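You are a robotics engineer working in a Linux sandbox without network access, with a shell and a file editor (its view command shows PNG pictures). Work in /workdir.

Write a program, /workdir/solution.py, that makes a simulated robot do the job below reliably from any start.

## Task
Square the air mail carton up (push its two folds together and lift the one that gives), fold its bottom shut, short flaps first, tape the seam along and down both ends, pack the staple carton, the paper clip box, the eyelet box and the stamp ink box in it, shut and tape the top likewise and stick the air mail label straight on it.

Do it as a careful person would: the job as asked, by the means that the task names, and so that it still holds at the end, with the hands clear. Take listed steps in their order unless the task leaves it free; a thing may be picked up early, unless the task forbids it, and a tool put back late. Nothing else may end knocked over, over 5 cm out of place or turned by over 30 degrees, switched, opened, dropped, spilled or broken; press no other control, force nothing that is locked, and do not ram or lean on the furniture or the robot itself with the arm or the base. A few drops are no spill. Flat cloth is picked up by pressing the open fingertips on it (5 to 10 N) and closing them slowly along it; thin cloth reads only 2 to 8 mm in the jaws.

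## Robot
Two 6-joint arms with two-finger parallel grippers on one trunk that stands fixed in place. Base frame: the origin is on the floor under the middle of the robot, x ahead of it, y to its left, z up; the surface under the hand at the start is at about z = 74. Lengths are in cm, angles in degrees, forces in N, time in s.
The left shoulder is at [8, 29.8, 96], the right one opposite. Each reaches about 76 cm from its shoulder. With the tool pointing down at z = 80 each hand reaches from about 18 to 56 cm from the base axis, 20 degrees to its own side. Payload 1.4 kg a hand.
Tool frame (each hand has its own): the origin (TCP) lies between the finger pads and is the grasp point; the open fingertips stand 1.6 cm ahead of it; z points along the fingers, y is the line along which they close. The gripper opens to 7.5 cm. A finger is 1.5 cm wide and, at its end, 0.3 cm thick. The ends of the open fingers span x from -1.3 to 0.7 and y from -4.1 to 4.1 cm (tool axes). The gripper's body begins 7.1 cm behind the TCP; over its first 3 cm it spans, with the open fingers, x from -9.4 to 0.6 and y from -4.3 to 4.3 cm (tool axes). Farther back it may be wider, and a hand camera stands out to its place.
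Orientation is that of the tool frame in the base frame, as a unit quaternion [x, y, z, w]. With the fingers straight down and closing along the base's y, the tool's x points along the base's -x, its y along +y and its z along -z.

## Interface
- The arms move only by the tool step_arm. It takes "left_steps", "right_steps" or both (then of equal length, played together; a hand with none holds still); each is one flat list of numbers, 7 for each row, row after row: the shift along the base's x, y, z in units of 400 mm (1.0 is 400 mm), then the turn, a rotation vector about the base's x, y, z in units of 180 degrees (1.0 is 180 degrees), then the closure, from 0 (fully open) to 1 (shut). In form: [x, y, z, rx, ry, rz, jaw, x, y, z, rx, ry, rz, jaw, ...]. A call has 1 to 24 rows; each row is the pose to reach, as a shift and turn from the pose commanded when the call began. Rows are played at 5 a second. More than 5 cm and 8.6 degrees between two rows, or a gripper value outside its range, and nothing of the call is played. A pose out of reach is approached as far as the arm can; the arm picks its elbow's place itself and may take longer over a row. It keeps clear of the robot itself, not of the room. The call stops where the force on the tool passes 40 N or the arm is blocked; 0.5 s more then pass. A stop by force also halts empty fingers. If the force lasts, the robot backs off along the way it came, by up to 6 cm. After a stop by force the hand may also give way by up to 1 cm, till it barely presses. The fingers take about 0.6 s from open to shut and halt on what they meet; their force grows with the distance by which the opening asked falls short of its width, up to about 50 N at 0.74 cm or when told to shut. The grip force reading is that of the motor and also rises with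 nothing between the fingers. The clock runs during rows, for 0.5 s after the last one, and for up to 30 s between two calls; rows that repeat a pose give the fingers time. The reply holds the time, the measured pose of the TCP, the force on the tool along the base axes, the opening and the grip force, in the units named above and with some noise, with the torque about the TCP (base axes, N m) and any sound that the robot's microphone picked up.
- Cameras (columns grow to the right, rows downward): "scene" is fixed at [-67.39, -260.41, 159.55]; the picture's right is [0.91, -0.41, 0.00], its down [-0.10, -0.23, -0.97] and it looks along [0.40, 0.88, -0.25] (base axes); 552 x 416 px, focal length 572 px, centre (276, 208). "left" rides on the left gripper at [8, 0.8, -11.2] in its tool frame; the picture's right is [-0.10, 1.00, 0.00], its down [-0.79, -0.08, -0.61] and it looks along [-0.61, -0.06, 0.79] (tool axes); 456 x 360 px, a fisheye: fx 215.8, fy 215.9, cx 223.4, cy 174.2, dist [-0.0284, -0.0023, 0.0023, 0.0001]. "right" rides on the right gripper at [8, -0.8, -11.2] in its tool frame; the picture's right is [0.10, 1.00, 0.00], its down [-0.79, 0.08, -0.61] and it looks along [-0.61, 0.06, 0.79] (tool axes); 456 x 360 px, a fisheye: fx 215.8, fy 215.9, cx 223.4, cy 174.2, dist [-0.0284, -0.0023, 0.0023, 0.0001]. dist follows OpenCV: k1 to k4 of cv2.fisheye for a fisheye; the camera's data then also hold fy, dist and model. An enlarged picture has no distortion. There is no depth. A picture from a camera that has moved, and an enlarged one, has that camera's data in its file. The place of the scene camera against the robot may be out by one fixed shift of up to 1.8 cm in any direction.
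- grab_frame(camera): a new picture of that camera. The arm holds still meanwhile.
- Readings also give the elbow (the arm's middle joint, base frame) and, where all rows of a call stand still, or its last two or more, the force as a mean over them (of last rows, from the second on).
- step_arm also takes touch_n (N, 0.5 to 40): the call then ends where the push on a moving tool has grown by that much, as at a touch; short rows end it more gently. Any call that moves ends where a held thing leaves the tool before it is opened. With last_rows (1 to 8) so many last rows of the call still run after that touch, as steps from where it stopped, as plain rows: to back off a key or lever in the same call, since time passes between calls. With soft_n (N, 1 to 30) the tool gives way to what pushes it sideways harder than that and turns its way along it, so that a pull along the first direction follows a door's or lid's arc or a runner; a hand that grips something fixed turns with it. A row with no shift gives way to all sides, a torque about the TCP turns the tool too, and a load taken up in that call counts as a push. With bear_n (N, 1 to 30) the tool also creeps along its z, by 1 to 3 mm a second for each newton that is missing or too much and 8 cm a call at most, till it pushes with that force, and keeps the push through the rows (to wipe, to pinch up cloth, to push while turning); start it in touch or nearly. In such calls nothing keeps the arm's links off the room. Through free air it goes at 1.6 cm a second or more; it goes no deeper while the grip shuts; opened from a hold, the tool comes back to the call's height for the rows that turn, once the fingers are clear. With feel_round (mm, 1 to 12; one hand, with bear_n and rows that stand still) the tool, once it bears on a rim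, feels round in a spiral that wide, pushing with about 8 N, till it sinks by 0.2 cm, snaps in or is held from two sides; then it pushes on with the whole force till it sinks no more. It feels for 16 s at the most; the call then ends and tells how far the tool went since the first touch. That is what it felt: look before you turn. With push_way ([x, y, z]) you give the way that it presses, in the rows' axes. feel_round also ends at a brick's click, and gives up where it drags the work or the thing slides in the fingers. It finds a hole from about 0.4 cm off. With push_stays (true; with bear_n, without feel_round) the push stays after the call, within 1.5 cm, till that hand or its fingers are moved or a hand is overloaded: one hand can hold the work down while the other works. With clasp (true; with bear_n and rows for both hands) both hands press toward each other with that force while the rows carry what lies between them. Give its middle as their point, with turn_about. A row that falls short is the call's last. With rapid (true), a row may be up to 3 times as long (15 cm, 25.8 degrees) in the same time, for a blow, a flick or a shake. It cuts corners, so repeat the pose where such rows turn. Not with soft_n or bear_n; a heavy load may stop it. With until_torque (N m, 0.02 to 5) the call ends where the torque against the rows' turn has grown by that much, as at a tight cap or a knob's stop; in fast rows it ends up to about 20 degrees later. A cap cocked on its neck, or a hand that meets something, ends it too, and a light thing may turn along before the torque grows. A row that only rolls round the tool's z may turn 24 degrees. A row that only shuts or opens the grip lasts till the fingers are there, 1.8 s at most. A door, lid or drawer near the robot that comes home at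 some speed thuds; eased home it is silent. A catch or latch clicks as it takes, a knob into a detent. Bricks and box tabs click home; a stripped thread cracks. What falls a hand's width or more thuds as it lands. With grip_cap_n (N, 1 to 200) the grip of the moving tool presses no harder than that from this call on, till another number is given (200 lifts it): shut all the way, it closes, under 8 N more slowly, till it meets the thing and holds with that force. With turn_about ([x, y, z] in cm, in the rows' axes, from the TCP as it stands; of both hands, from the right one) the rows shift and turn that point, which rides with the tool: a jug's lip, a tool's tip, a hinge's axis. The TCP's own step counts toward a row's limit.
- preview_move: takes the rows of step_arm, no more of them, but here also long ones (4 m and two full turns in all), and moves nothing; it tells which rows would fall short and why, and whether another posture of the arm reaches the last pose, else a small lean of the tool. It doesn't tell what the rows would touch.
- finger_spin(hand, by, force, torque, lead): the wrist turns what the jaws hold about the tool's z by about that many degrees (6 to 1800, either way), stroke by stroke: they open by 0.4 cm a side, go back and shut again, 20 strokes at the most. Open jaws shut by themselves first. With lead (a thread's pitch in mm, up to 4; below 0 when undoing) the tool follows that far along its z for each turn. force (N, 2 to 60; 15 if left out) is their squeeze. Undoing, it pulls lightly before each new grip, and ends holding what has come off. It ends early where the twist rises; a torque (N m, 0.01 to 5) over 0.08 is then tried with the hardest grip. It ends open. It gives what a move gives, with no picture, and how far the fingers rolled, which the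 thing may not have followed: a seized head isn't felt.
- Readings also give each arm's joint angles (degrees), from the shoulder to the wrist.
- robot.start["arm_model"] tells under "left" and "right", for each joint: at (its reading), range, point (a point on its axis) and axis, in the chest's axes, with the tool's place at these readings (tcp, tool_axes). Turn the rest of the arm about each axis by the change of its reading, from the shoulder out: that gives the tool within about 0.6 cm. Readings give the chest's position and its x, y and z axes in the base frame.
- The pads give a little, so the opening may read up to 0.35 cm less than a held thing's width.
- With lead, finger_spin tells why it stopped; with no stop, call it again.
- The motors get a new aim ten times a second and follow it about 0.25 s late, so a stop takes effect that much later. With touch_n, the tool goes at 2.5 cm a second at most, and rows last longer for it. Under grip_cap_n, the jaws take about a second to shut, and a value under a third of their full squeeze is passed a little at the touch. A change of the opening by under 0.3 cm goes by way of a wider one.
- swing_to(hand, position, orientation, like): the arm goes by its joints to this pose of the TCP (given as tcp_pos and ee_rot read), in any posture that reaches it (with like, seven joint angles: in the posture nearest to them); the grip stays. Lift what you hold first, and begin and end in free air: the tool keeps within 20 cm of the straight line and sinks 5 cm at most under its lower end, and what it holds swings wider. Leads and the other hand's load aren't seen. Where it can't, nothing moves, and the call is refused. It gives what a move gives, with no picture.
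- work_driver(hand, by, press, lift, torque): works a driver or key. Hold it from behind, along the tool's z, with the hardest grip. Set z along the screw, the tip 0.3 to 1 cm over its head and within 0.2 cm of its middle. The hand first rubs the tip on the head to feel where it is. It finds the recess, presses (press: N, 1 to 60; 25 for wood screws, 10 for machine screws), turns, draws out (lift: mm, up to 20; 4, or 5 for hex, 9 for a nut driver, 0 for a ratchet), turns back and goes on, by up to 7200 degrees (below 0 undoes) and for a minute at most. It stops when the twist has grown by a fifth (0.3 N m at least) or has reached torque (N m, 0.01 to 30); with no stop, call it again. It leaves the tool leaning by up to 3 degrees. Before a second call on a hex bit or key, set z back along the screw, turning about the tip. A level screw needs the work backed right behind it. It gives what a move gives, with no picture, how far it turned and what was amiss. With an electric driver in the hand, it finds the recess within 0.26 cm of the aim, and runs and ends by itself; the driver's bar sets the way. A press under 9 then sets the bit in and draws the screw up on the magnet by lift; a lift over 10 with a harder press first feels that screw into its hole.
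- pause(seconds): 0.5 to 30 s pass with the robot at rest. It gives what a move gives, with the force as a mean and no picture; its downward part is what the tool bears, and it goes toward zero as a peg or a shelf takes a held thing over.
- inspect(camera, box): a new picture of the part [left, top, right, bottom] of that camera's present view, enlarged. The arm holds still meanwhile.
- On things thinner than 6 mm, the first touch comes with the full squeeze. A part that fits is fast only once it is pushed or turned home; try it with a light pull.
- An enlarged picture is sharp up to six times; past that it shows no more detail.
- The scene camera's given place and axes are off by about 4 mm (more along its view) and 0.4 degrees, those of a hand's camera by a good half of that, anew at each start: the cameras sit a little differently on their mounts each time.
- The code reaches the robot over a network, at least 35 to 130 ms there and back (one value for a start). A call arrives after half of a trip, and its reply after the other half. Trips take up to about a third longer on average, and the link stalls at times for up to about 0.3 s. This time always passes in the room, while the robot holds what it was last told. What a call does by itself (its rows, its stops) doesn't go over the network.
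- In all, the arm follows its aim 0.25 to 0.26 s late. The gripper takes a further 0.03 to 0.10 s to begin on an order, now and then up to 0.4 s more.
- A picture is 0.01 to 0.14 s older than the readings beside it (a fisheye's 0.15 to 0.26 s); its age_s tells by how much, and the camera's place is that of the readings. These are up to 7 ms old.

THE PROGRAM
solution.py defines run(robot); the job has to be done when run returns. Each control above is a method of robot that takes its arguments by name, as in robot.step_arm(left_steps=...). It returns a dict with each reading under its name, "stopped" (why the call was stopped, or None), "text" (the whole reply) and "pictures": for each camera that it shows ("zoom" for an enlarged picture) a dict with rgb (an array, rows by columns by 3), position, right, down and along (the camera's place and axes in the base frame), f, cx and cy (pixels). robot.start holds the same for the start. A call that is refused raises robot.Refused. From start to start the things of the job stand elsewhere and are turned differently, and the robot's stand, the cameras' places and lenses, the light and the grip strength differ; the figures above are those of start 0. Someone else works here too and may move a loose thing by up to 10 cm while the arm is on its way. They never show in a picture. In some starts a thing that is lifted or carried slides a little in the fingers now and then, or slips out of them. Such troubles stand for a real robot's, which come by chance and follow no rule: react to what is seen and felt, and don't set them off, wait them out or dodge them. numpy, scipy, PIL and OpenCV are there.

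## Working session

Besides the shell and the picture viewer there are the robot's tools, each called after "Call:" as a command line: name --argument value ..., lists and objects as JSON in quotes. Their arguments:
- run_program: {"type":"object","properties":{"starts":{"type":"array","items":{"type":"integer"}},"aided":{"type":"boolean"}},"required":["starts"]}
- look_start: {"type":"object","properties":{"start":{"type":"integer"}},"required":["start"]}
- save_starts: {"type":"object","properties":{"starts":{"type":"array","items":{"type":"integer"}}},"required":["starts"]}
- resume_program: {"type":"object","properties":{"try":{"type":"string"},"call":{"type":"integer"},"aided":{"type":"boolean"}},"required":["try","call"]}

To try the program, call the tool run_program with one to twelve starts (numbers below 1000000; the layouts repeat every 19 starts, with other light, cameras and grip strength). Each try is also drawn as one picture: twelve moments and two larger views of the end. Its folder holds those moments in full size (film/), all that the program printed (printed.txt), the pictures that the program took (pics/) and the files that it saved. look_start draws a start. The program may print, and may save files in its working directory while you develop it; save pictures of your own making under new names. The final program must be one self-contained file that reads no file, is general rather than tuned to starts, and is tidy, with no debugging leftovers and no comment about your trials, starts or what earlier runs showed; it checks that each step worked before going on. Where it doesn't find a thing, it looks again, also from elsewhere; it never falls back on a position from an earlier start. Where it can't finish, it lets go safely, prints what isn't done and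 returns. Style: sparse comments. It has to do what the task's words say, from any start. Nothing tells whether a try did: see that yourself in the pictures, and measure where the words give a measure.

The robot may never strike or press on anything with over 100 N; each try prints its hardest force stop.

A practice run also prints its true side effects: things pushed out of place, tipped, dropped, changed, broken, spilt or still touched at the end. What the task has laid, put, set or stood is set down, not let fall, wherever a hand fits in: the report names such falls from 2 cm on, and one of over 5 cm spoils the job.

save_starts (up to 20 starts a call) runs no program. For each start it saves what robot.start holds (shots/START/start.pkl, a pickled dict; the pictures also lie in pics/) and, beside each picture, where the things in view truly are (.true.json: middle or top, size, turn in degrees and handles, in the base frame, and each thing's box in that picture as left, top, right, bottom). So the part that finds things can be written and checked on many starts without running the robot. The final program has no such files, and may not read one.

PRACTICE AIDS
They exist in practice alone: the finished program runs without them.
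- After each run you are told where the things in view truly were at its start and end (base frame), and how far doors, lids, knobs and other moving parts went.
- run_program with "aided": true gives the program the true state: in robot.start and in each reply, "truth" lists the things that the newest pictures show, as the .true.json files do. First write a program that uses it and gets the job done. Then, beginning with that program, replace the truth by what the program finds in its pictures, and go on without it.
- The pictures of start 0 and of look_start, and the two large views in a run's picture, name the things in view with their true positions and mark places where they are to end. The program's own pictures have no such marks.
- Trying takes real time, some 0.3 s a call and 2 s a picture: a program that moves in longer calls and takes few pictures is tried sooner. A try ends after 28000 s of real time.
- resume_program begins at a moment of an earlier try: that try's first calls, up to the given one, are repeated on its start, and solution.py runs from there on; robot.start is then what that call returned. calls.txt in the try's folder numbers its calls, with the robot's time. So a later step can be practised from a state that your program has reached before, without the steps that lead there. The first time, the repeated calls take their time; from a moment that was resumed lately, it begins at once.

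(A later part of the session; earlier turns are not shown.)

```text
truly, at the start (base frame, cm): air mail carton middle [36.2, 4.0, 74.2], turned -61.0 degrees; staple carton middle [55.2, 34.6, 75.5], turned 37.0 degrees; air mail carton inside top [32.3, 1.8, 81.3], turned -61.0 degrees; paper clip box middle [24.0, 30.7, 75.2], turned 117.0 degrees; eyelet box middle [34.9, 25.6, 75.4], turned -20.0 degrees; stamp ink box middle [41.9, 40.2, 75.7], turned 157.0 degrees; air mail label middle [41.8, -48.8, 81.5], turned -113.0 degrees; air mail carton front bottom flap middle [28.7, -0.2, 74.2], turned to 0.0 degrees (shut 90.0, open 0.0); air mail carton left bottom flap middle [27.3, 3.1, 74.8], turned to 0.0 degrees (shut 90.0, open 0.0); air mail carton back bottom flap middle [35.5, -12.4, 75.1], turned to 0.0 degrees (shut 90.0, open 0.0); air mail carton left wall middle [34.5, 7.1, 74.8], turned to 2.0 degrees (shut 90.0, open 0.0); air mail carton right bottom flap middle [37.5, -15.3, 74.4], turned to -0.0 degrees (shut 90.0, open 0.0); air mail carton left top flap middle [41.7, 11.1, 74.8], turned to 0.0 degrees (shut 90.0, open 0.0); air mail carton back wall middle [43.0, -8.2, 75.1], turned to 178.0 degrees (shut 90.0, open 0.0); air mail carton right wall middle [44.8, -11.3, 74.4], turned to 2.0 degrees (shut 90.0, open 0.0); air mail carton front top flap middle [43.7, 8.2, 74.2], turned to 0.0 degrees (shut 90.0, open 0.0)
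truly, at the end (base frame, cm): air mail carton middle [49.4, 1.7, 79.2], turned -92.0 degrees; air mail label middle [44.5, 2.2, 84.5], turned -2.0 degrees; label feeder middle [44.2, -49.8, 77.7], turned -113.0 degrees; blue tape gun middle [46.0, -29.3, 76.9], turned 0.0 degrees; air mail carton left wall middle [42.7, 12.3, 79.2], turned to 87.2 degrees (shut 90.0, open 0.0); air mail carton left top flap middle [42.7, 8.8, 83.8], turned to 92.5 degrees (shut 90.0, open 0.0); air mail carton right wall middle [41.8, -9.0, 79.2], turned to 87.2 degrees (shut 90.0, open 0.0); air mail carton right top flap middle [41.8, -5.5, 83.9], turned to 90.1 degrees (shut 90.0, open 0.0); air mail carton back top flap middle [38.6, 1.5, 84.3], turned to 90.0 degrees (shut 90.0, open 0.0); air mail carton back wall middle [35.1, 1.6, 79.2], turned to 92.8 degrees (shut 90.0, open 0.0); air mail carton front top flap middle [45.9, 1.8, 84.3], turned to 90.3 degrees (shut 90.0, open 0.0); air mail carton right bottom flap middle [41.8, -5.5, 74.5], turned to 89.7 degrees (shut 90.0, open 0.0); air mail carton back bottom flap middle [38.6, 1.5, 74.2], turned to 90.0 degrees (shut 90.0, open 0.0)
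truly, parts that move: air mail carton front bottom flap turns from 90 (shut) to 0 (open) degrees: 0 at the start, 0 to 90.4 on the way, 90 at the end; air mail carton left bottom flap turns from 90 (shut) to 0 (open) degrees: 0 at the start, 0 to 151.1 on the way, 89.7 at the end; air mail carton back bottom flap turns from 90 (shut) to 0 (open) degrees: 0 at the start, 0 to 90.4 on the way, 90 at the end; air mail carton left wall turns from 90 (shut) to 0 (open) degrees: 2 at the start, 2 to 135 on the way, 87.2 at the end; air mail carton right bottom flap turns from 90 (shut) to 0 (open) degrees: -0 at the start, -0 to 151.6 on the way, 89.7 at the end; air mail carton left top flap turns from 90 (shut) to 0 (open) degrees: 0 at the start, 0 to 153.6 on the way, 92.5 at the end; air mail carton back wall turns from 90 (shut) to 0 (open) degrees: 178 at the start, 45 to 178 on the way, 92.8 at the end; air mail carton right wall turns from 90 (shut) to 0 (open) degrees: 2 at the start, 2 to 135 on the way, 87.2 at the end

start 58: the program ran to its end; ended at 886 s after 460 calls; force stops 1, the hardest at 40 N; side effects: none; picture: runs/051_start58/film.png
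truly, at the start (base frame, cm): staple carton middle [22.6, 43.0, 75.5], turned -120.0 degrees; air mail carton inside top [20.6, 15.3, 81.3], turned -92.0 degrees; paper clip box middle [33.1, 40.1, 75.2], turned 62.0 degrees; eyelet box middle [50.4, 22.4, 75.4], turned -125.0 degrees; stamp ink box middle [46.8, 35.6, 75.7], turned -136.0 degrees; air mail label middle [43.5, -40.0, 81.5], turned -90.0 degrees; air mail carton back wall middle [24.7, 1.2, 75.1], turned to 178.0 degrees (shut 90.0, open 0.0); air mail carton back top flap middle [33.3, 0.9, 75.1], turned to 0.0 degrees (shut 90.0, open 0.0); air mail carton back bottom flap middle [16.0, 1.4, 75.1], turned to 0.0 degrees (shut 90.0, open 0.0); air mail carton front top flap middle [33.7, 14.9, 74.2], turned to 0.0 degrees (shut 90.0, open 0.0); air mail carton left wall middle [25.2, 18.7, 74.8], turned to 2.0 degrees (shut 90.0, open 0.0); air mail carton left top flap middle [33.4, 18.4, 74.8], turned to 0.0 degrees (shut 90.0, open 0.0); air mail carton front bottom flap middle [16.5, 15.4, 74.2], turned to 0.0 degrees (shut 90.0, open 0.0); air mail carton left bottom flap middle [17.0, 18.9, 74.8], turned to 0.0 degrees (shut 90.0, open 0.0); blue tape gun middle [29.9, -26.6, 76.9], turned 10.0 degrees; leaflet middle [67.9, 7.0, 87.3], turned -90.0 degrees
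truly, at the end (base frame, cm): air mail carton middle [50.0, -0.8, 79.2], turned -113.0 degrees; air mail label middle [45.5, 0.3, 84.5], turned -22.0 degrees; blue tape gun middle [31.3, -25.8, 76.9], turned 10.0 degrees; label feeder middle [46.1, -40.0, 77.7], turned -90.0 degrees; air mail carton left top flap middle [46.1, 8.1, 83.8], turned to 92.0 degrees (shut 90.0, open 0.0); air mail carton right wall middle [39.1, -8.2, 79.2], turned to 87.3 degrees (shut 90.0, open 0.0); air mail carton left wall middle [47.3, 11.5, 79.2], turned to 87.3 degrees (shut 90.0, open 0.0); air mail carton right top flap middle [40.4, -4.9, 83.9], turned to 90.3 degrees (shut 90.0, open 0.0); air mail carton back top flap middle [39.8, 2.7, 84.3], turned to 89.9 degrees (shut 90.0, open 0.0); air mail carton back wall middle [36.5, 4.1, 79.2], turned to 92.7 degrees (shut 90.0, open 0.0); air mail carton front top flap middle [46.7, 0.5, 84.3], turned to 90.3 degrees (shut 90.0, open 0.0)
truly, parts that move: air mail carton back wall turns from 90 (shut) to 0 (open) degrees: 178 at the start, 45 to 178 on the way, 92.7 at the end; air mail carton back top flap turns from 90 (shut) to 0 (open) degrees: 0 at the start, -10.7 to 90.4 on the way, 89.9 at the end; air mail carton back bottom flap turns from 90 (shut) to 0 (open) degrees: 0 at the start, 0 to 90.4 on the way, 90 at the end; air mail carton front top flap turns from 90 (shut) to 0 (open) degrees: 0 at the start, -7.6 to 90.4 on the way, 90.3 at the end; air mail carton left wall turns from 90 (shut) to 0 (open) degrees: 2 at the start, 2 to 135 on the way, 87.3 at the end; air mail carton left top flap turns from 90 (shut) to 0 (open) degrees: 0 at the start, 0 to 152.8 on the way, 92 at the end; air mail carton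 front bottom flap turns from 90 (shut) to 0 (open) degrees: 0 at the start, 0 to 90.4 on the way, 90 at the end; air mail carton left bottom flap turns from 90 (shut) to 0 (open) degrees: 0 at the start, 0 to 152 on the way, 89.7 at the end

start 61: the program ran to its end; ended at 883 s after 441 calls; force stops 0; side effects: none; picture: runs/051_start61/film.png
truly, at the start (base frame, cm): staple carton middle [28.8, 49.4, 75.5], turned -51.0 degrees; air mail carton inside top [35.5, 17.0, 81.3], turned -90.0 degrees; paper clip box middle [38.0, 52.9, 75.2], turned 113.0 degrees; eyelet box middle [51.8, 34.5, 75.4], turned 41.0 degrees; stamp ink box middle [52.1, 46.6, 75.7], turned -137.0 degrees; air mail label middle [53.5, -35.0, 81.5], turned -90.0 degrees; air mail carton back bottom flap middle [31.4, 3.0, 75.1], turned to 0.0 degrees (shut 90.0, open 0.0); air mail carton right bottom flap middle [31.8, -0.5, 74.4], turned to -0.0 degrees (shut 90.0, open 0.0); air mail carton back wall middle [40.0, 3.0, 75.1], turned to 178.0 degrees (shut 90.0, open 0.0); air mail carton right wall middle [40.0, -0.5, 74.4], turned to 2.0 degrees (shut 90.0, open 0.0); air mail carton front bottom flap middle [31.4, 17.0, 74.2], turned to 0.0 degrees (shut 90.0, open 0.0); air mail carton left bottom flap middle [31.8, 20.5, 74.8], turned to 0.0 degrees (shut 90.0, open 0.0); air mail carton back top flap middle [48.6, 3.0, 75.1], turned to 0.0 degrees (shut 90.0, open 0.0); air mail carton left wall middle [40.0, 20.5, 74.8], turned to 2.0 degrees (shut 90.0, open 0.0); blue tape gun middle [39.9, -21.6, 76.9], turned 10.0 degrees; air mail carton left top flap middle [48.2, 20.5, 74.8], turned to 0.0 degrees (shut 90.0, open 0.0)
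truly, at the end (base frame, cm): air mail carton middle [50.1, 0.8, 79.2], turned -103.0 degrees; air mail label middle [45.6, 1.4, 84.5], turned -14.0 degrees; blue tape gun middle [42.1, -21.3, 76.9], turned 9.0 degrees; air mail carton left top flap middle [44.7, 8.9, 83.8], turned to 92.4 degrees (shut 90.0, open 0.0); air mail carton left wall middle [45.3, 12.4, 79.2], turned to 87.3 degrees (shut 90.0, open 0.0); label feeder middle [56.1, -35.0, 77.7], turned -90.0 degrees; air mail carton right wall middle [40.7, -8.4, 79.2], turned to 87.3 degrees (shut 90.0, open 0.0); air mail carton right top flap middle [41.3, -4.9, 83.8], turned to 92.2 degrees (shut 90.0, open 0.0); air mail carton back top flap middle [39.4, 2.5, 84.3], turned to 89.9 degrees (shut 90.0, open 0.0); air mail carton back wall middle [36.0, 3.3, 79.2], turned to 92.7 degrees (shut 90.0, open 0.0); air mail carton front top flap middle [46.6, 1.5, 84.3], turned to 90.4 degrees (shut 90.0, open 0.0); air mail carton back bottom flap middle [39.4, 2.5, 74.2], turned to 90.0 degrees (shut 90.0, open 0.0)
truly, parts that move: air mail carton back bottom flap turns from 90 (shut) to 0 (open) degrees: 0 at the start, 0 to 90.4 on the way, 90 at the end; air mail carton right bottom flap turns from 90 (shut) to 0 (open) degrees: -0 at the start, -0 to 152.7 on the way, 89.7 at the end; air mail carton back wall turns from 90 (shut) to 0 (open) degrees: 178 at the start, 45 to 178 on the way, 92.7 at the end; air mail carton right wall turns from 90 (shut) to 0 (open) degrees: 2 at the start, 2 to 135 on the way, 87.3 at the end; air mail carton front bottom flap turns from 90 (shut) to 0 (open) degrees: 0 at the start, 0 to 90.4 on the way, 90 at the end; air mail carton left bottom flap turns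 from 90 (shut) to 0 (open) degrees: 0 at the start, 0 to 152.7 on the way, 89.7 at the end; air mail carton back top flap turns from 90 (shut) to 0 (open) degrees: 0 at the start, -11.4 to 90.4 on the way, 89.9 at the end; air mail carton left wall turns from 90 (shut) to 0 (open) degrees: 2 at the start, 2 to 135 on the way, 87.3 at the end

start 63: the program ran to its end; ended at 1263 s after 656 calls; force stops 0; side effects: none; picture: runs/051_start63/film.png
truly, at the start (base frame, cm): air mail carton middle [32.2, 3.7, 74.2], turned -94.0 degrees; staple carton middle [33.9, 25.0, 75.5], turned 38.0 degrees; air mail carton inside top [27.7, 4.1, 81.3], turned -94.0 degrees; paper clip box middle [60.2, 35.9, 75.2], turned -121.0 degrees; eyelet box middle [28.7, 34.5, 75.4], turned 102.0 degrees; stamp ink box middle [46.0, 52.0, 75.7], turned -17.0 degrees; air mail label middle [57.0, -41.1, 81.5], turned -102.0 degrees; air mail carton back wall middle [31.1, -10.2, 75.1], turned to 178.0 degrees (shut 90.0, open 0.0); air mail carton back bottom flap middle [22.5, -9.6, 75.1], turned to 0.0 degrees (shut 90.0, open 0.0); air mail carton front bottom flap middle [23.6, 4.4, 74.2], turned to 0.0 degrees (shut 90.0, open 0.0); air mail carton right bottom flap middle [22.7, -13.1, 74.4], turned to -0.0 degrees (shut 90.0, open 0.0); air mail carton right wall middle [30.9, -13.8, 74.4], turned to 2.0 degrees (shut 90.0, open 0.0); air mail carton left bottom flap middle [24.2, 7.8, 74.8], turned to 0.0 degrees (shut 90.0, open 0.0); air mail carton left wall middle [32.4, 7.2, 74.8], turned to 2.0 degrees (shut 90.0, open 0.0); air mail carton back top flap middle [39.8, -10.9, 75.1], turned to 0.0 degrees (shut 90.0, open 0.0); air mail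 carton front top flap middle [40.8, 3.1, 74.2], turned to 0.0 degrees (shut 90.0, open 0.0)
truly, at the end (base frame, cm): air mail carton middle [43.3, 1.9, 79.2], turned -92.0 degrees; eyelet box middle [39.2, -4.7, 76.1], turned -90.0 degrees; air mail label middle [57.0, -41.1, 81.5], turned -102.0 degrees; blue tape gun middle [33.1, -42.9, 76.9], turned 44.0 degrees; air mail carton left top flap middle [36.6, 9.0, 83.8], turned to 92.5 degrees (shut 90.0, open 0.0); air mail carton left wall middle [36.6, 12.5, 79.2], turned to 87.4 degrees (shut 90.0, open 0.0); air mail carton right top flap middle [35.7, -5.3, 83.8], turned to 92.6 degrees (shut 90.0, open 0.0); air mail carton right wall middle [35.7, -8.8, 79.2], turned to 87.4 degrees (shut 90.0, open 0.0); air mail carton back top flap middle [32.5, 1.7, 84.3], turned to 89.6 degrees (shut 90.0, open 0.0); air mail carton front top flap middle [39.7, 2.0, 84.3], turned to 90.4 degrees (shut 90.0, open 0.0); air mail carton back wall middle [28.9, 1.9, 79.2], turned to 92.6 degrees (shut 90.0, open 0.0); air mail carton right bottom flap middle [35.7, -5.3, 74.5], turned to 89.7 degrees (shut 90.0, open 0.0); label feeder middle [59.5, -41.7, 77.7], turned -102.0 degrees; air mail carton back bottom flap middle [32.5, 1.7, 74.2], turned to 90.0 degrees (shut 90.0, open 0.0); air mail carton front bottom flap middle [39.7, 2.0, 74.2], turned to 90.0 degrees (shut 90.0, open 0.0)
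truly, parts that move: air mail carton back wall turns from 90 (shut) to 0 (open) degrees: 178 at the start, 45 to 178 on the way, 92.6 at the end; air mail carton back bottom flap turns from 90 (shut) to 0 (open) degrees: 0 at the start, 0 to 90.4 on the way, 90 at the end; air mail carton front bottom flap turns from 90 (shut) to 0 (open) degrees: 0 at the start, 0 to 90.4 on the way, 90 at the end; air mail carton right bottom flap turns from 90 (shut) to 0 (open) degrees: -0 at the start, -0 to 154 on the way, 89.7 at the end; air mail carton right wall turns from 90 (shut) to 0 (open) degrees: 2 at the start, 2 to 135 on the way, 87.4 at the end; air mail carton left bottom flap turns from 90 (shut) to 0 (open) degrees: 0 at the start, 0 to 153.2 on the way, 89.7 at the end; air mail carton left wall turns from 90 (shut) to 0 (open) degrees: 2 at the start, 2 to 135 on the way, 87.4 at the end; air mail carton back top flap turns from 90 (shut) to 0 (open) degrees: 0 at the start, -11.4 to 90.4 on the way, 89.6 at the end

start 66: the program ran to its end; ended at 933 s after 506 calls; force stops 0; side effects: none; picture: runs/051_start66/film.png
truly, at the start (base frame, cm): staple carton middle [45.9, 19.0, 75.5], turned 29.0 degrees; air mail carton inside top [43.5, 1.1, 81.3], turned -77.0 degrees; paper clip box middle [61.3, 25.3, 75.2], turned -172.0 degrees; eyelet box middle [73.9, 23.0, 75.4], turned 3.0 degrees; stamp ink box middle [49.0, 47.8, 75.7], turned 71.0 degrees; air mail label middle [76.5, -45.4, 81.5], turned -125.0 degrees; air mail carton front bottom flap middle [39.5, 0.1, 74.2], turned to 0.0 degrees (shut 90.0, open 0.0); air mail carton left bottom flap middle [39.0, 3.6, 74.8], turned to 0.0 degrees (shut 90.0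, open 0.0); air mail carton back bottom flap middle [42.8, -13.5, 75.1], turned to 0.0 degrees (shut 90.0, open 0.0); air mail carton right bottom flap middle [43.9, -16.8, 74.4], turned to -0.0 degrees (shut 90.0, open 0.0); air mail carton left wall middle [47.1, 5.5, 74.8], turned to 2.0 degrees (shut 90.0, open 0.0); air mail carton back wall middle [51.1, -11.5, 75.1], turned to 178.0 degrees (shut 90.0, open 0.0); air mail carton left top flap middle [55.1, 7.5, 74.8], turned to 0.0 degrees (shut 90.0, open 0.0); air mail carton right wall middle [52.0, -14.9, 74.4], turned to 2.0 degrees (shut 90.0, open 0.0); air mail carton back top flap middle [59.5, -9.5, 75.1], turned to 0.0 degrees (shut 90.0, open 0.0); air mail carton right top flap middle [60.0, -13.0, 74.4], turned to -0.0 degrees (shut 90.0, open 0.0)
truly, at the end (base frame, cm): air mail carton middle [50.9, 0.6, 79.2], turned -102.0 degrees; air mail label middle [46.8, 1.3, 84.5], turned -12.0 degrees; blue tape gun middle [52.1, -40.7, 76.9], turned 0.0 degrees; air mail carton left top flap middle [45.4, 8.8, 83.8], turned to 91.7 degrees (shut 90.0, open 0.0); air mail carton left wall middle [46.0, 12.3, 79.2], turned to 87.3 degrees (shut 90.0, open 0.0); air mail carton right wall middle [41.5, -8.6, 79.2], turned to 87.3 degrees (shut 90.0, open 0.0); air mail carton right top flap middle [42.1, -5.1, 83.9], turned to 90.8 degrees (shut 90.0, open 0.0); air mail carton back top flap middle [40.2, 2.3, 84.3], turned to 90.0 degrees (shut 90.0, open 0.0); air mail carton back wall middle [36.7, 3.0, 79.2], turned to 92.7 degrees (shut 90.0, open 0.0); air mail carton front top flap middle [47.4, 1.4, 84.3], turned to 90.3 degrees (shut 90.0, open 0.0); air mail carton back bottom flap middle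 [40.2, 2.3, 74.2], turned to 90.0 degrees (shut 90.0, open 0.0)
truly, parts that move: air mail carton front bottom flap turns from 90 (shut) to 0 (open) degrees: 0 at the start, 0 to 90.4 on the way, 90 at the end; air mail carton left bottom flap turns from 90 (shut) to 0 (open) degrees: 0 at the start, 0 to 151.7 on the way, 89.7 at the end; air mail carton back bottom flap turns from 90 (shut) to 0 (open) degrees: 0 at the start, 0 to 90.4 on the way, 90 at the end; air mail carton right bottom flap turns from 90 (shut) to 0 (open) degrees: -0 at the start, -0 to 153.8 on the way, 89.7 at the end; air mail carton left wall turns from 90 (shut) to 0 (open) degrees: 2 at the start, 2 to 135 on the way, 87.3 at the end; air mail carton back wall turns from 90 (shut) to 0 (open) degrees: 178 at the start, 45 to 178 on the way, 92.7 at the end; air mail carton left top flap turns from 90 (shut) to 0 (open) degrees: 0 at the start, -0.5 to 152.3 on the way, 91.7 at the end; air mail carton right wall turns from 90 (shut) to 0 (open) degrees: 2 at the start, 2 to 135 on the way, 87.3 at the end

start 73: the program ran to its end; ended at 977 s after 505 calls; force stops 0; side effects: none; picture: runs/051_start73/film.png
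truly, at the start (base frame, cm): air mail carton middle [38.9, 4.5, 74.2], turned -80.0 degrees; staple carton middle [62.9, 28.4, 75.5], turned 180.0 degrees; air mail carton inside top [34.5, 3.7, 81.3], turned -80.0 degrees; paper clip box middle [49.2, 22.0, 75.2], turned 11.0 degrees; eyelet box middle [55.6, 40.8, 75.4], turned -86.0 degrees; stamp ink box middle [67.7, 17.1, 75.7], turned 90.0 degrees; air mail label middle [68.0, -34.3, 81.5], turned -63.0 degrees; air mail carton back bottom flap middle [33.0, -10.8, 75.1], turned to 0.0 degrees (shut 90.0, open 0.0); air mail carton front bottom flap middle [30.4, 2.9, 74.2], turned to 0.0 degrees (shut 90.0, open 0.0); air mail carton right bottom flap middle [34.0, -14.2, 74.4], turned to -0.0 degrees (shut 90.0, open 0.0); air mail carton left bottom flap middle [30.2, 6.5, 74.8], turned to 0.0 degrees (shut 90.0, open 0.0); air mail carton back wall middle [41.5, -9.3, 75.1], turned to 178.0 degrees (shut 90.0, open 0.0); air mail carton right wall middle [42.1, -12.7, 74.4], turned to 2.0 degrees (shut 90.0, open 0.0); air mail carton left wall middle [38.3, 8.0, 74.8], turned to 2.0 degrees (shut 90.0, open 0.0); air mail carton back top flap middle [50.0, -7.7, 75.1], turned to 0.0 degrees (shut 90.0, open 0.0); air mail carton front top flap middle [47.4, 6.1, 74.2], turned to 0.0 degrees (shut 90.0, open 0.0)
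truly, at the end (base frame, cm): air mail carton middle [50.2, 0.4, 79.2], turned -103.0 degrees; air mail label middle [45.2, 1.4, 84.5], turned -12.0 degrees; blue tape gun middle [45.3, -27.7, 76.9], turned 5.0 degrees; air mail carton left top flap middle [44.8, 8.6, 83.8], turned to 91.1 degrees (shut 90.0, open 0.0); air mail carton left wall middle [45.4, 12.1, 79.2], turned to 87.2 degrees (shut 90.0, open 0.0); air mail carton right wall middle [40.8, -8.7, 79.2], turned to 87.2 degrees (shut 90.0, open 0.0); air mail carton right top flap middle [41.4, -5.2, 83.7], turned to 92.7 degrees (shut 90.0, open 0.0); air mail carton back top flap middle [39.5, 2.2, 84.3], turned to 90.0 degrees (shut 90.0, open 0.0); air mail carton back wall middle [36.0, 3.0, 79.2], turned to 92.8 degrees (shut 90.0, open 0.0); air mail carton front top flap middle [46.7, 1.2, 84.3], turned to 90.3 degrees (shut 90.0, open 0.0); air mail carton right bottom flap middle [41.4, -5.2, 74.5], turned to 89.7 degrees (shut 90.0, open 0.0); air mail carton back bottom flap middle [39.5, 2.2, 74.2], turned to 90.0 degrees (shut 90.0, open 0.0)
truly, parts that move: air mail carton back bottom flap turns from 90 (shut) to 0 (open) degrees: 0 at the start, 0 to 90.4 on the way, 90 at the end; air mail carton front bottom flap turns from 90 (shut) to 0 (open) degrees: 0 at the start, 0 to 90.4 on the way, 90 at the end; air mail carton right bottom flap turns from 90 (shut) to 0 (open) degrees: -0 at the start, -0 to 153 on the way, 89.7 at the end; air mail carton left bottom flap turns from 90 (shut) to 0 (open) degrees: 0 at the start, 0 to 152.3 on the way, 89.7 at the end; air mail carton back wall turns from 90 (shut) to 0 (open) degrees: 178 at the start, 45 to 178 on the way, 92.8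 at the end; air mail carton right wall turns from 90 (shut) to 0 (open) degrees: 2 at the start, 2 to 135 on the way, 87.2 at the end; air mail carton left wall turns from 90 (shut) to 0 (open) degrees: 2 at the start, 2 to 135 on the way, 87.2 at the end; air mail carton back top flap turns from 90 (shut) to 0 (open) degrees: 0 at the start, -11 to 90.4 on the way, 90 at the end

start 75: the program ran to its end; ended at 1080 s after 577 calls; force stops 0; side effects: none; picture: runs/051_start75/film.png
truly, at the start (base frame, cm): air mail carton middle [35.6, 4.3, 74.2], turned -68.0 degrees; staple carton middle [43.1, 22.0, 75.5], turned 89.0 degrees; air mail carton inside top [31.5, 2.6, 81.3], turned -68.0 degrees; paper clip box middle [59.3, 27.5, 75.2], turned 130.0 degrees; eyelet box middle [54.3, 8.4, 75.4], turned 60.0 degrees; stamp ink box middle [58.7, 41.1, 75.7], turned -176.0 degrees; air mail label middle [49.0, -52.1, 81.5], turned -125.0 degrees; air mail carton back bottom flap middle [32.8, -11.9, 75.1], turned to 0.0 degrees (shut 90.0, open 0.0); air mail carton back wall middle [40.8, -8.7, 75.1], turned to 178.0 degrees (shut 90.0, open 0.0); air mail carton right bottom flap middle [34.5, -15.0, 74.4], turned to -0.0 degrees (shut 90.0, open 0.0); air mail carton left top flap middle [41.9, 10.6, 74.8], turned to 0.0 degrees (shut 90.0, open 0.0); air mail carton left wall middle [34.3, 7.5, 74.8], turned to 2.0 degrees (shut 90.0, open 0.0); air mail carton right wall middle [42.2, -12.0, 74.4], turned to 2.0 degrees (shut 90.0, open 0.0); air mail carton front bottom flap middle [27.6, 1.1, 74.2], turned to 0.0 degrees (shut 90.0, open 0.0); air mail carton left bottom flap middle [26.7, 4.5, 74.8], turned to 0.0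 degrees (shut 90.0, open 0.0); air mail carton front top flap middle [43.6, 7.5, 74.2], turned to 0.0 degrees (shut 90.0, open 0.0)
truly, at the end (base frame, cm): air mail carton middle [50.0, -0.8, 79.2], turned -113.0 degrees; air mail label middle [46.4, 0.9, 84.5], turned -24.0 degrees; blue tape gun middle [48.7, -37.9, 76.9], turned -5.0 degrees; label feeder middle [51.1, -53.6, 77.7], turned -125.0 degrees; air mail carton right wall middle [39.2, -8.1, 79.2], turned to 87.3 degrees (shut 90.0, open 0.0); air mail carton left top flap middle [46.2, 8.2, 83.7], turned to 93.8 degrees (shut 90.0, open 0.0); air mail carton right top flap middle [40.4, -4.8, 83.8], turned to 91.9 degrees (shut 90.0, open 0.0); air mail carton left wall middle [47.4, 11.6, 79.2], turned to 87.3 degrees (shut 90.0, open 0.0); air mail carton back top flap middle [39.8, 2.8, 84.3], turned to 90.0 degrees (shut 90.0, open 0.0); air mail carton back wall middle [36.6, 4.2, 79.2], turned to 92.7 degrees (shut 90.0, open 0.0); air mail carton right bottom flap middle [40.4, -4.8, 74.5], turned to 89.7 degrees (shut 90.0, open 0.0); air mail carton front top flap middle [46.8, 0.6, 84.3], turned to 90.4 degrees (shut 90.0, open 0.0); air mail carton back bottom flap middle [39.8, 2.8, 74.2], turned to 90.0 degrees (shut 90.0, open 0.0)
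truly, parts that move: air mail carton back bottom flap turns from 90 (shut) to 0 (open) degrees: 0 at the start, 0 to 90.4 on the way, 90 at the end; air mail carton back wall turns from 90 (shut) to 0 (open) degrees: 178 at the start, 45 to 178 on the way, 92.7 at the end; air mail carton right bottom flap turns from 90 (shut) to 0 (open) degrees: -0 at the start, -0 to 150.5 on the way, 89.7 at the end; air mail carton left top flap turns from 90 (shut) to 0 (open) degrees: 0 at the start, 0 to 155.3 on the way, 93.8 at the end; air mail carton left wall turns from 90 (shut) to 0 (open) degrees: 2 at the start, 2 to 135 on the way, 87.3 at the end; air mail carton right wall turns from 90 (shut) to 0 (open) degrees: 2 at the start, 2 to 135 on the way, 87.3 at the end; air mail carton front bottom flap turns from 90 (shut) to 0 (open) degrees: 0 at the start, 0 to 90.4 on the way, 90 at the end; air mail carton left bottom flap turns from 90 (shut) to 0 (open) degrees: 0 at the start, 0 to 150.7 on the way, 89.7 at the end

start 76: the program ran to its end; ended at 952 s after 494 calls; force stops 0; side effects: none; picture: runs/051_start76/film.png
truly, at the start (base frame, cm): air mail carton middle [40.4, 1.4, 74.2], turned -58.0 degrees; staple carton middle [49.0, 23.6, 75.5], turned -156.0 degrees; air mail carton inside top [36.6, -1.0, 81.3], turned -58.0 degrees; paper clip box middle [36.1, 44.4, 75.2], turned -136.0 degrees; eyelet box middle [49.4, 41.7, 75.4], turned 97.0 degrees; stamp ink box middle [58.1, 33.5, 75.7], turned -85.0 degrees; air mail label middle [56.2, -54.6, 81.5], turned -69.0 degrees; air mail carton left top flap middle [45.6, 8.7, 74.8], turned to 0.0 degrees (shut 90.0, open 0.0); air mail carton left wall middle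 [38.6, 4.4, 74.8], turned to 2.0 degrees (shut 90.0, open 0.0); air mail carton front top flap middle [47.8, 5.9, 74.2], turned to 0.0 degrees (shut 90.0, open 0.0); blue tape gun middle [50.5, -36.3, 76.9], turned 1.0 degrees; air mail carton left bottom flap middle [31.6, 0.0, 74.8], turned to 0.0 degrees (shut 90.0, open 0.0); air mail carton front bottom flap middle [33.1, -3.2, 74.2], turned to 0.0 degrees (shut 90.0, open 0.0); air mail carton right bottom flap middle [42.7, -17.8, 74.4], turned to -0.0 degrees (shut 90.0, open 0.0); air mail carton back bottom flap middle [40.5, -15.0, 75.1], turned to 0.0 degrees (shut 90.0, open 0.0); label feeder middle [58.6, -53.7, 77.7], turned -69.0 degrees
truly, at the end (base frame, cm): air mail carton middle [50.2, 0.3, 79.2], turned -102.0 degrees; air mail label middle [45.7, 1.0, 84.5], turned -10.0 degrees; blue tape gun middle [50.8, -36.3, 76.9], turned 0.0 degrees; air mail carton left top flap middle [44.8, 8.4, 83.9], turned to 90.4 degrees (shut 90.0, open 0.0); air mail carton left wall middle [45.4, 11.9, 79.2], turned to 87.3 degrees (shut 90.0, open 0.0); air mail carton right wall middle [40.9, -8.9, 79.2], turned to 87.3 degrees (shut 90.0, open 0.0); air mail carton right top flap middle [41.5, -5.4, 83.8], turned to 91.6 degrees (shut 90.0, open 0.0); air mail carton back top flap middle [39.6, 2.0, 84.3], turned to 90.0 degrees (shut 90.0, open 0.0); air mail carton back wall middle [36.1, 2.7, 79.2], turned to 92.7 degrees (shut 90.0, open 0.0); label feeder middle [58.6, -53.7, 77.7], turned -69.0 degrees; air mail carton front top flap middle [46.8, 1.0, 84.3], turned to 90.3 degrees (shut 90.0, open 0.0); air mail carton back bottom flap middle [39.6, 2.0, 74.2], turned to 90.0 degrees (shut 90.0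, open 0.0)
truly, parts that move: air mail carton left top flap turns from 90 (shut) to 0 (open) degrees: 0 at the start, -0.6 to 150.2 on the way, 90.4 at the end; air mail carton left wall turns from 90 (shut) to 0 (open) degrees: 2 at the start, 2 to 135 on the way, 87.3 at the end; air mail carton front top flap turns from 90 (shut) to 0 (open) degrees: 0 at the start, -6.2 to 90.4 on the way, 90.3 at the end; air mail carton left bottom flap turns from 90 (shut) to 0 (open) degrees: 0 at the start, 0 to 153.7 on the way, 89.7 at the end; air mail carton front bottom flap turns from 90 (shut) to 0 (open) degrees: 0 at the start, 0 to 90.4 on the way, 90 at the end; air mail carton right bottom flap turns from 90 (shut) to 0 (open) degrees: -0 at the start, -0 to 150 on the way, 89.7 at the end; air mail carton back bottom flap turns from 90 (shut) to 0 (open) degrees: 0 at the start, 0 to 90.4 on the way, 90 at the end; air mail carton right wall turns from 90 (shut) to 0 (open) degrees: 2 at the start, 2 to 135 on the way, 87.3 at the end

start 78: the program ran to its end; ended at 957 s after 499 calls; force stops 0; side effects: none; picture: runs/051_start78/film.png
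truly, at the start (base frame, cm): air mail carton middle [46.5, 9.7, 74.2], turned -44.0 degrees; staple carton middle [38.7, 27.3, 75.5], turned 158.0 degrees; air mail carton inside top [43.3, 6.5, 81.3], turned -44.0 degrees; paper clip box middle [44.6, 41.4, 75.2], turned 88.0 degrees; eyelet box middle [53.0, 29.4, 75.4], turned -172.0 degrees; stamp ink box middle [67.6, 33.5, 75.7], turned 0.0 degrees; air mail label middle [49.5, -43.1, 81.5], turned -82.0 degrees; air mail carton left bottom flap middle [38.2, 6.2, 74.8], turned to 0.0 degrees (shut 90.0, open 0.0); air mail carton front bottom flap middle [40.4, 3.5, 74.2], turned to 0.0 degrees (shut 90.0, open 0.0); air mail carton left wall middle [43.9, 12.1, 74.8], turned to 2.0 degrees (shut 90.0, open 0.0); air mail carton back bottom flap middle [50.4, -6.3, 75.1], turned to 0.0 degrees (shut 90.0, open 0.0); air mail carton right bottom flap middle [53.2, -8.5, 74.4], turned to -0.0 degrees (shut 90.0, open 0.0); air mail carton back wall middle [56.4, -0.1, 75.1], turned to 178.0 degrees (shut 90.0, open 0.0); air mail carton left top flap middle [49.7, 18.0, 74.8], turned to 0.0 degrees (shut 90.0, open 0.0); air mail carton front top flap middle [52.5, 15.8, 74.2], turned to 0.0 degrees (shut 90.0, open 0.0); blue tape gun middle [53.4, -24.6, 76.9], turned 11.0 degrees
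truly, at the end (base frame, cm): air mail carton middle [50.1, 0.6, 79.2], turned -102.0 degrees; air mail label middle [45.3, 2.2, 84.6], turned -9.0 degrees; label feeder middle [52.0, -42.8, 77.7], turned -82.0 degrees; air mail carton left top flap middle [44.6, 8.7, 83.9], turned to 90.8 degrees (shut 90.0, open 0.0); air mail carton left wall middle [45.2, 12.2, 79.2], turned to 87.3 degrees (shut 90.0, open 0.0); air mail carton right wall middle [40.7, -8.7, 79.2], turned to 87.3 degrees (shut 90.0, open 0.0); air mail carton right top flap middle [41.3, -5.2, 83.8], turned to 92.3 degrees (shut 90.0, open 0.0); blue tape gun middle [53.8, -24.3, 76.9], turned 11.0 degrees; air mail carton back top flap middle [39.4, 2.2, 84.3], turned to 89.9 degrees (shut 90.0, open 0.0); air mail carton back wall middle [35.9, 2.9, 79.3], turned to 92.7 degrees (shut 90.0, open 0.0); air mail carton front top flap middle [46.6, 1.3, 84.3], turned to 90.3 degrees (shut 90.0, open 0.0); air mail carton right bottom flap middle [41.3, -5.2, 74.6], turned to 89.7 degrees (shut 90.0, open 0.0); air mail carton back bottom flap middle [39.4, 2.2, 74.2], turned to 89.9 degrees (shut 90.0, open 0.0)
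truly, parts that move: air mail carton left bottom flap turns from 90 (shut) to 0 (open) degrees: 0 at the start, 0 to 152.5 on the way, 89.7 at the end; air mail carton front bottom flap turns from 90 (shut) to 0 (open) degrees: 0 at the start, 0 to 90.4 on the way, 89.9 at the end; air mail carton left wall turns from 90 (shut) to 0 (open) degrees: 2 at the start, 2 to 135 on the way, 87.3 at the end; air mail carton back bottom flap turns from 90 (shut) to 0 (open) degrees: 0 at the start, 0 to 90.4 on the way, 89.9 at the end; air mail carton right bottom flap turns from 90 (shut) to 0 (open) degrees: -0 at the start, -0 to 153.1 on the way, 89.7 at the end; air mail carton back wall turns from 90 (shut) to 0 (open) degrees: 178 at the start, 45 to 178 on the way, 92.7 at the end; air mail carton left top flap turns from 90 (shut) to 0 (open) degrees: 0 at the start, 0 to 150.9 on the way, 90.8 at the end; air mail carton front top flap turns from 90 (shut) to 0 (open) degrees: 0 at the start, -9.6 to 90.4 on the way, 90.3 at the end
```

```bash
cd /workdir; for s in 60 62 69 72 58 61 63 66 73 75 76 78; do echo "--- $s"; grep -E "FAILED|FINISHED|SEAT|SITS|FLAPS|INSIDE|STOP|UNSURE|TAPED|FEEDER" runs/051_start$s/log.txt | cut -c1-150 | sed 's/ shape.*//' | grep -v "SITS.*True" | grep -v "TAPED True" | tr '\n' '|' | sed 's/FLAPS (1, 3)/S/g; s/FLAPS (0, 2)/L/g; s/INSIDE //g; s/ box//g'; echo; done
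```

```text
--- 60
   [63] STOP stopped in row 4 (left hand): the held thing left the tool; the commanded pose is now the measured one|S (93 93)|L (50 53)|[179] SEE gun (48.9 -35.1 76.9) hd 49 UNSURE 0.49/73 0.49/73 0.10/18 0.09/11 ERR(-0.2 0.3 0.0)(-0.0 0.0 -1.3)|   [190] STOP stopped in row 23 (right hand): the arm was blocked; the commanded pose is now the measured one|SEAT 0.98/82 (-0.1 0.1 -0.1 1.2) used (0.0 0.3 0.1)(0.6 -0.0 -0.0) true (0.2 0.1 0.0)(0.7 -0.0 1.0)|[225] SEE gun (48.5 -35.9 76.9) hd 49 UNSURE 0.46/61 0.46/61 0.03/7 0.10/12 ERR(-1.8 0.2 0.0)(0.0 0.0 1.0)|L (86 86)|staple carton True ('(1.6 0.8 1.6)', 87.0, 4) (2.3, 1.2)|paper clip True ('(-6.5 1.4 1.4)', -90.0, 0) (-6.0, 1.8)|eyelet True ('(-6.6 -3.5 1.6)', -88.0, 0) (-6.4, -3.8)|stamp ink True ('(1.3 -3.7 1.8)', 88.0, 3) (1.4, -4.2)|S (93 93)|L (53 50)|[392] SEE gun (49.5 -35.8 76.9) hd 48 UNSURE 0.48/67 0.07/14 0.48/67 0.48/67 ERR(-0.8 0.3 0.0)(0.0 -0.0 -0.1)|SEAT 0.95/77 (0.4 0.1 -0.3 -4.3) used (0.0 -0.6 -0.2)(-2.5 -0.0 0.2) true (0.1 -0.9 -0.6)(-1.4 0.3 -0.1)|[439] SEE gun (48.5 -35.9 76.9) hd 49 UNSURE 0.46/64 0.46/63 0.48/66 0.28/32 ERR(-0.6 0.8 0.0)(0.0 0.0 1.0)|L (87 87)|FEEDER white (0.00)|FINISHED|
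--- 62
S (93 93)|L (51 55)|SEAT 0.95/78 (0.2 0.1 0.2 1.2) used (0.0 0.1 -0.1)(0.6 0.0 -0.0) true (0.1 -0.1 -0.7)(0.7 0.7 0.1)|L (89 88)|staple carton True ('(1.8 0.8 1.6)', 87.0, 4) (2.3, 1.2)|paper clip True ('(-6.6 1.5 1.4)', -92.0, 0) (-6.0, 1.8)|eyelet True ('(-6.9 -3.8 1.6)', -92.0, 0) (-6.4, -3.8)|stamp ink True ('(1.4 -4.1 1.8)', 87.0, 3) (1.4, -4.2)|S (93 93)|L (52 54)|SEAT 0.94/75 (0.4 0.1 0.2 2.1) used (0.0 0.3 -0.2)(1.1 0.0 -0.1) true (0.1 0.2 -0.7)(1.2 0.9 0.1)|L (86 86)|[426] SEE carton (42.1 2.3 79.3) hd 70 UNSURE 0.68/144 0.69/144 0.40/96 0.68/144|FEEDER white (0.00)|FINISHED|
--- 69
S (93 93)|L (49 52)|SEAT 0.96/79 (0.2 0.1 -0.4 -4.3) used (0.0 -0.6 -0.1)(-2.3 -0.0 0.2) true (-0.1 -0.3 -0.7)(0.5 1.3 0.1)|L (88 88)|staple carton True ('(1.8 0.9 1.6)', 88.0, 4) (2.3, 1.2)|paper clip True ('(-6.5 1.5 1.4)', -91.0, 0) (-6.0, 1.8)|eyelet True ('(-6.9 -3.8 1.6)', -91.0, 0) (-6.4, -3.8)|stamp ink True ('(1.4 -4.0 1.8)', 87.0, 3) (1.4, -4.2)|S (93 93)|L (55 53)|SEAT 0.94/77 (0.1 0.1 -0.3 -3.8) used (0.0 -0.5 -0.1)(-1.9 -0.0 0.2) true (0.0 -0.0 -0.5)(0.8 1.1 2.8)|L (87 87)|FEEDER white (0.00)|FINISHED|
--- 72
S (93 93)|L (50 54)|SEAT 0.94/78 (0.2 0.1 0.0 -1.1) used (0.0 -0.2 -0.1)(-0.6 -0.0 0.0) true (0.2 -0.4 -0.5)(0.9 0.6 0.9)|L (88 88)|staple carton True ('(1.5 0.7 1.6)', -93.0, 3) (2.3, 1.2)|paper clip True ('(-6.5 1.7 1.4)', 89.0, 0) (-6.0, 1.8)|eyelet True ('(-6.6 -3.5 1.6)', -91.0, 0) (-6.4, -3.8)|stamp ink True ('(1.3 -4.0 1.8)', 87.0, 3) (1.4, -4.2)|S (93 93)|L (53 50)|SEAT 0.92/76 (0.2 0.1 -0.2 -2.0) used (0.0 -0.3 -0.1)(-1.0 -0.0 0.1) true (-0.1 -0.1 -0.5)(1.0 1.2 0.7)|L (86 86)|FEEDER white (0.00)|FINISHED|
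--- 58
S (93 93)|L (52 54)|SEAT 0.95/78 (0.0 0.0 -0.3 -2.9) used (0.0 -0.3 -0.0)(-1.4 -0.0 0.1) true (0.1 -0.3 -0.5)(0.6 0.8 -0.9)|L (89 87)|staple carton True ('(1.5 0.7 1.6)', 85.0, 3) (2.3, 1.2)|paper clip True ('(-6.6 1.6 1.4)', -93.0, 0) (-6.0, 1.8)|eyelet True ('(-6.6 -3.8 1.6)', 90.0, 0) (-6.4, -3.8)|stamp ink True ('(1.3 -3.9 1.8)', 88.0, 3) (1.4, -4.2)|S (93 93)|L (54 54)|[328] SEE carton (41.4 1.6 79.3) hd 80 UNSURE 0.68/158 0.68/158 0.68/159 0.45/111|SEAT 0.93/75 (0.1 0.0 0.1 -0.9) used (-0.0 -0.2 -0.0)(-0.4 -0.0 0.0) true (0.1 -0.2 -0.4)(0.9 0.8 1.4)|L (87 88)|FEEDER white (0.00)|   [454] STOP stopped in row 1 (right hand): the force on the tool passed its limit at 40 N (the readings are from after the stop); the commanded pose|FINISHED|
--- 61
S (93 93)|L (51 54)|SEAT 0.95/77 (-0.0 0.0 -0.1 -3.3) used (0.0 -0.5 -0.0)(-1.7 -0.0 0.1) true (0.2 -0.8 -0.5)(0.3 0.7 -2.1)|L (86 87)|staple carton True ('(2.1 1.0 1.6)', 86.0, 4) (2.3, 1.2)|paper clip True ('(-6.2 1.5 1.4)', -91.0, 0) (-6.0, 1.8)|eyelet True ('(-6.6 -3.9 1.6)', -88.0, 0) (-6.4, -3.8)|stamp ink True ('(1.7 -3.9 1.8)', 87.0, 3) (1.4, -4.2)|S (93 93)|L (55 54)|SEAT 0.94/76 (0.1 0.0 0.0 -1.8) used (0.0 -0.3 -0.1)(-0.9 -0.0 0.1) true (0.3 -0.5 -0.5)(0.7 0.5 0.1)|L (86 87)|FEEDER white (0.00)|FINISHED|
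--- 63
[114] SEE carton (35.5 6.8 81.4) hd 87 UNSURE 0.67/137 0.12/39 0.18/50 0.25/58|S (93 93)|[145] SEE carton (35.4 2.1 86.1) hd 91 UNSURE 0.68/154 0.69/155 0.34/73 0.68/157|[145] SEE carton (35.4 2.1 86.1) hd 91 UNSURE 0.68/154 0.69/155 0.34/73 0.68/157|L (49 68)|SEAT 0.96/75 (0.2 0.0 -0.2 -2.8) used (0.0 -0.4 -0.1)(-1.4 -0.0 0.1) true (0.0 -0.4 -0.7)(0.9 1.0 0.6)|L (87 88)|TAPED False|SEAT 0.95/76 (0.2 0.0 -0.2 -1.7) used (0.0 -0.2 -0.1)(-0.9 -0.0 0.1) true (0.0 -0.3 -0.6)(0.7 1.2 -1.2)|L (86 88)|staple carton True ('(2.0 1.0 1.6)', -92.0, 4) (2.3, 1.2)|paper clip True ('(-6.5 1.9 1.4)', 88.0, 0) (-6.0, 1.8)|eyelet True ('(-6.4 -3.7 1.6)', -90.0, 0) (-6.4, -3.8)|[392] SEE carton (36.0 1.6 79.3) hd 87 UNSURE 0.69/148 0.69/148 0.21/45 0.20/43|stamp ink True ('(1.1 -3.7 1.8)', -90.0, 3) (1.4, -4.2)|S (93 93)|L (50 52)|SEAT 0.95/73 (0.2 0.0 0.2 1.1) used (0.0 0.1 -0.1)(0.5 0.0 -0.0) true (0.3 -0.2 -0.5)(0.8 0.7 1.0)|L (87 88)|TAPED False|SEAT 0.96/75 (0.2 0.1 -0.3 -4.1) used (0.0 -0.6 -0.1)(-2.2 0.0 0.2) true (0.1 -0.4 -0.5)(0.9 1.4 -0.5)|L (87 88)|TAPED False|SEAT 0.95/74 (0.2 0.0 -0.3 -3.6) used (0.0 -0.4 -0.1)(-1.8 -0.0 0.2) true (0.1 -0.1 -0.6)(1.1 1.2 2.0)|L (87 87)|TAPED False|FAILED Failed('the tape does not hold the seam')|
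--- 66
S (93 93)|[156] SEE carton (42.9 2.3 86.1) hd 89 UNSURE 0.69/121 0.69/121 0.67/106 0.68/115|[156] SEE carton (42.9 2.3 86.1) hd 89 UNSURE 0.69/121 0.69/121 0.67/106 0.68/115|L (51 55)|[173] SEE gun (47.7 -36.8 76.9) hd 43 UNSURE 0.42/58 0.42/58 0.08/14 0.34/43 ERR(-0.5 -0.0 0.0)(-0.0 0.0 -0.1)|SEAT 0.96/81 (-0.1 0.1 -0.4 -2.0) used (0.1 -0.2 0.0)(-1.0 -0.0 0.1) true (0.4 -0.3 -0.3)(0.3 0.5 -1.4)|[218] SEE gun (47.8 -37.1 76.9) hd 43 UNSURE 0.33/48 0.05/10 0.21/16 0.05/8 ERR(-0.3 -0.1 0.0)(0.0 0.0 0.0)|L (90 88)|staple carton True ('(1.8 0.8 1.6)', -93.0, 4) (2.3, 1.2)|paper clip True ('(-6.3 1.5 1.4)', 88.0, 0) (-6.0, 1.8)|eyelet True ('(-6.6 -3.7 1.6)', -90.0, 0) (-6.4, -3.8)|stamp ink True ('(1.3 -3.8 1.8)', -90.0, 3) (1.4, -4.2)|S (93 93)|L (55 51)|[382] SEE gun (47.9 -37.1 76.9) hd 43 UNSURE 0.36/51 0.36/51 0.36/51 0.08/12 ERR(-0.2 -0.1 0.0)(-0.0 0.0 -0.1)|SEAT 0.96/80 (-0.1 0.1 -0.2 -1.3) used (0.0 -0.1 0.0)(-0.6 -0.0 0.1) true (0.4 -0.3 -0.2)(0.2 0.4 -1.6)|[427] SEE gun (47.8 -37.1 76.9) hd 43 UNSURE 0.32/45 0.32/45 0.32/45 0.04/6 ERR(-0.3 -0.3 0.0)(0.0 0.0 0.0)|L (86 87)|FEEDER white (0.00)|FINISHED|
--- 73
S (93 93)|L (50 53)|[161] SEE gun (49.6 -35.3 76.9) hd 49 UNSURE 0.49/66 0.49/67 0.49/66 0.11/18 ERR(-0.5 0.0 0.0)(-0.0 0.0 0.6)|SEAT 0.95/77 (0.0 0.1 -0.2 -1.7) used (0.0 -0.2 -0.0)(-0.9 -0.0 0.1) true (0.3 -0.1 -0.5)(0.7 0.5 -0.8)|   [198] STOP stopped in row 20 (right hand): the held thing left the tool; the commanded pose is now the measured one|L (88 86)|staple carton True ('(2.0 0.5 1.6)', 87.0, 4) (2.3, 1.2)|paper clip True ('(-6.3 1.3 1.4)', -91.0, 0) (-6.0, 1.8)|eyelet True ('(-7.1 -3.9 1.6)', 88.0, 0) (-6.4, -3.8)|stamp ink True ('(1.0 -4.2 1.8)', -94.0, 3) (1.4, -4.2)|S (93 93)|L (55 53)|[384] SEE gun (47.6 -35.7 76.9) hd 50 UNSURE 0.47/65 0.47/65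 0.11/21 0.47/65 ERR(-0.6 -0.2 0.0)(0.0 0.0 -0.1)|SEAT 0.95/78 (-0.1 0.1 -0.1 1.1) used (0.0 0.2 0.1)(0.5 0.0 -0.0) true (0.5 0.1 -0.2)(0.2 0.3 -0.1)|[427] SEE gun (48.5 -35.9 76.9) hd 49 UNSURE 0.46/63 0.47/64 0.46/63 0.11/17 ERR(0.2 -0.3 0.0)(0.0 0.0 0.0)|L (86 87)|FEEDER white (0.00)|FINISHED|
--- 75
S (93 93)|L (49 53)|SEAT 0.80/64 (0.8 0.1 1.6 -22.3) used None true (0.1 -9.4 -0.2)(-21.5 0.8 2.3)|SEAT 0.97/84 (0.4 0.1 -1.0 -19.4) used None true (0.1 -3.5 -0.8)(-7.4 0.3 -1.0)|SEAT 0.96/81 (0.2 0.1 0.2 0.8) used (0.0 0.0 -0.1)(0.4 0.0 -0.0) true (-0.0 -0.3 -0.6)(1.4 0.9 -0.9)|L (89 87)|   [311] STOP stopped in row 4 (left hand): the held thing left the tool; the commanded pose is now the measured one|staple carton True ('(2.0 1.3 1.6)', -91.0, 4) (2.3, 1.2)|paper clip True ('(-6.6 1.8 1.4)', 87.0, 0) (-6.0, 1.8)|   [368] STOP stopped in row 8 (left hand): the held thing left the tool; the commanded pose is now the measured one|eyelet False ('(37.4 7.5 0.9)', 12.0, 0) (-6.4, -3.8)|eyelet False ('(37.4 7.5 0.9)', 12.0, 0) (-6.4, -3.8)|eyelet True ('(-7.2 -3.7 1.6)', -89.0, 0) (-6.4, -3.8)|stamp ink True ('(1.3 -3.7 1.8)', 89.0, 3) (1.4, -4.2)|S (93 93)|L (52 52)|SEAT 0.95/77 (-0.0 0.1 -0.0 -0.4) used (0.0 -0.1 0.0)(-0.2 -0.0 0.0) true (0.2 -0.0 -0.2)(1.7 0.2 -0.2)|L (86 87)|FEEDER white (0.22)|FINISHED|
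--- 76
S (93 93)|L (51 55)|SEAT 0.96/80 (0.3 0.0 -0.4 -2.2) used (0.0 -0.2 -0.1)(-1.1 -0.0 0.1) true (-0.1 0.2 -0.7)(0.9 1.0 1.5)|L (88 88)|staple carton True ('(1.8 0.8 1.6)', 87.0, 4) (2.3, 1.2)|paper clip True ('(-6.6 1.6 1.4)', 89.0, 0) (-6.0, 1.8)|eyelet True ('(-6.9 -3.7 1.6)', -86.0, 0) (-6.4, -3.8)|stamp ink True ('(1.1 -3.8 1.8)', 91.0, 3) (1.4, -4.2)|S (93 93)|L (55 50)|SEAT 0.96/80 (0.3 0.0 0.2 1.7) used (0.0 0.2 -0.1)(0.9 -0.0 -0.1) true (0.0 0.0 -0.6)(0.6 0.9 0.2)|L (86 87)|FEEDER white (0.00)|FINISHED|
--- 78
S (93 93)|L (50 53)|[150] SEE gun (43.1 -52.7 76.9) hd 25 UNSURE 0.48/65 0.41/56 0.40/54 0.39/53 ERR(-0.4 -0.2 0.0)(0.0 0.0 -0.8)|SEAT 0.97/78 (-0.1 0.0 -0.0 -0.3) used (0.0 -0.0 0.0)(-0.1 -0.0 0.0) true (0.2 -0.1 -0.4)(0.7 0.8 1.4)|[196] SEE gun (43.2 -52.9 76.9) hd 25 UNSURE 0.45/64 0.35/47 0.08/14 0.29/47 ERR(-0.3 -0.2 0.0)(0.0 0.0 0.0)|L (88 87)|staple carton True ('(1.7 0.9 1.6)', 89.0, 4) (2.3, 1.2)|paper clip True ('(-6.3 1.8 1.4)', -90.0, 0) (-6.0, 1.8)|eyelet True ('(-6.7 -3.8 1.6)', 89.0, 0) (-6.4, -3.8)|stamp ink True ('(1.2 -4.0 1.8)', -92.0, 3) (1.4, -4.2)|S (93 93)|L (55 53)|[372] SEE gun (43.2 -53.0 76.9) hd 23 UNSURE 0.47/66 0.47/66 0.38/52 0.34/48 ERR(-0.3 -0.3 0.0)(0.0 -0.0 -1.8)|SEAT 0.95/73 (0.2 0.0 -0.4 -2.2) used (0.0 -0.2 -0.1)(-1.1 -0.0 0.1) true (0.3 -0.2 -0.5)(-0.0 0.6 -1.7)|[420] SEE gun (43.2 -52.9 76.9) hd 25 UNSURE 0.43/59 0.03/6 0.43/59 0.35/46 ERR(-0.5 -0.3 0.0)(0.0 0.0 0.0)|L (86 87)|FEEDER white (0.00)|FINISHED|
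```

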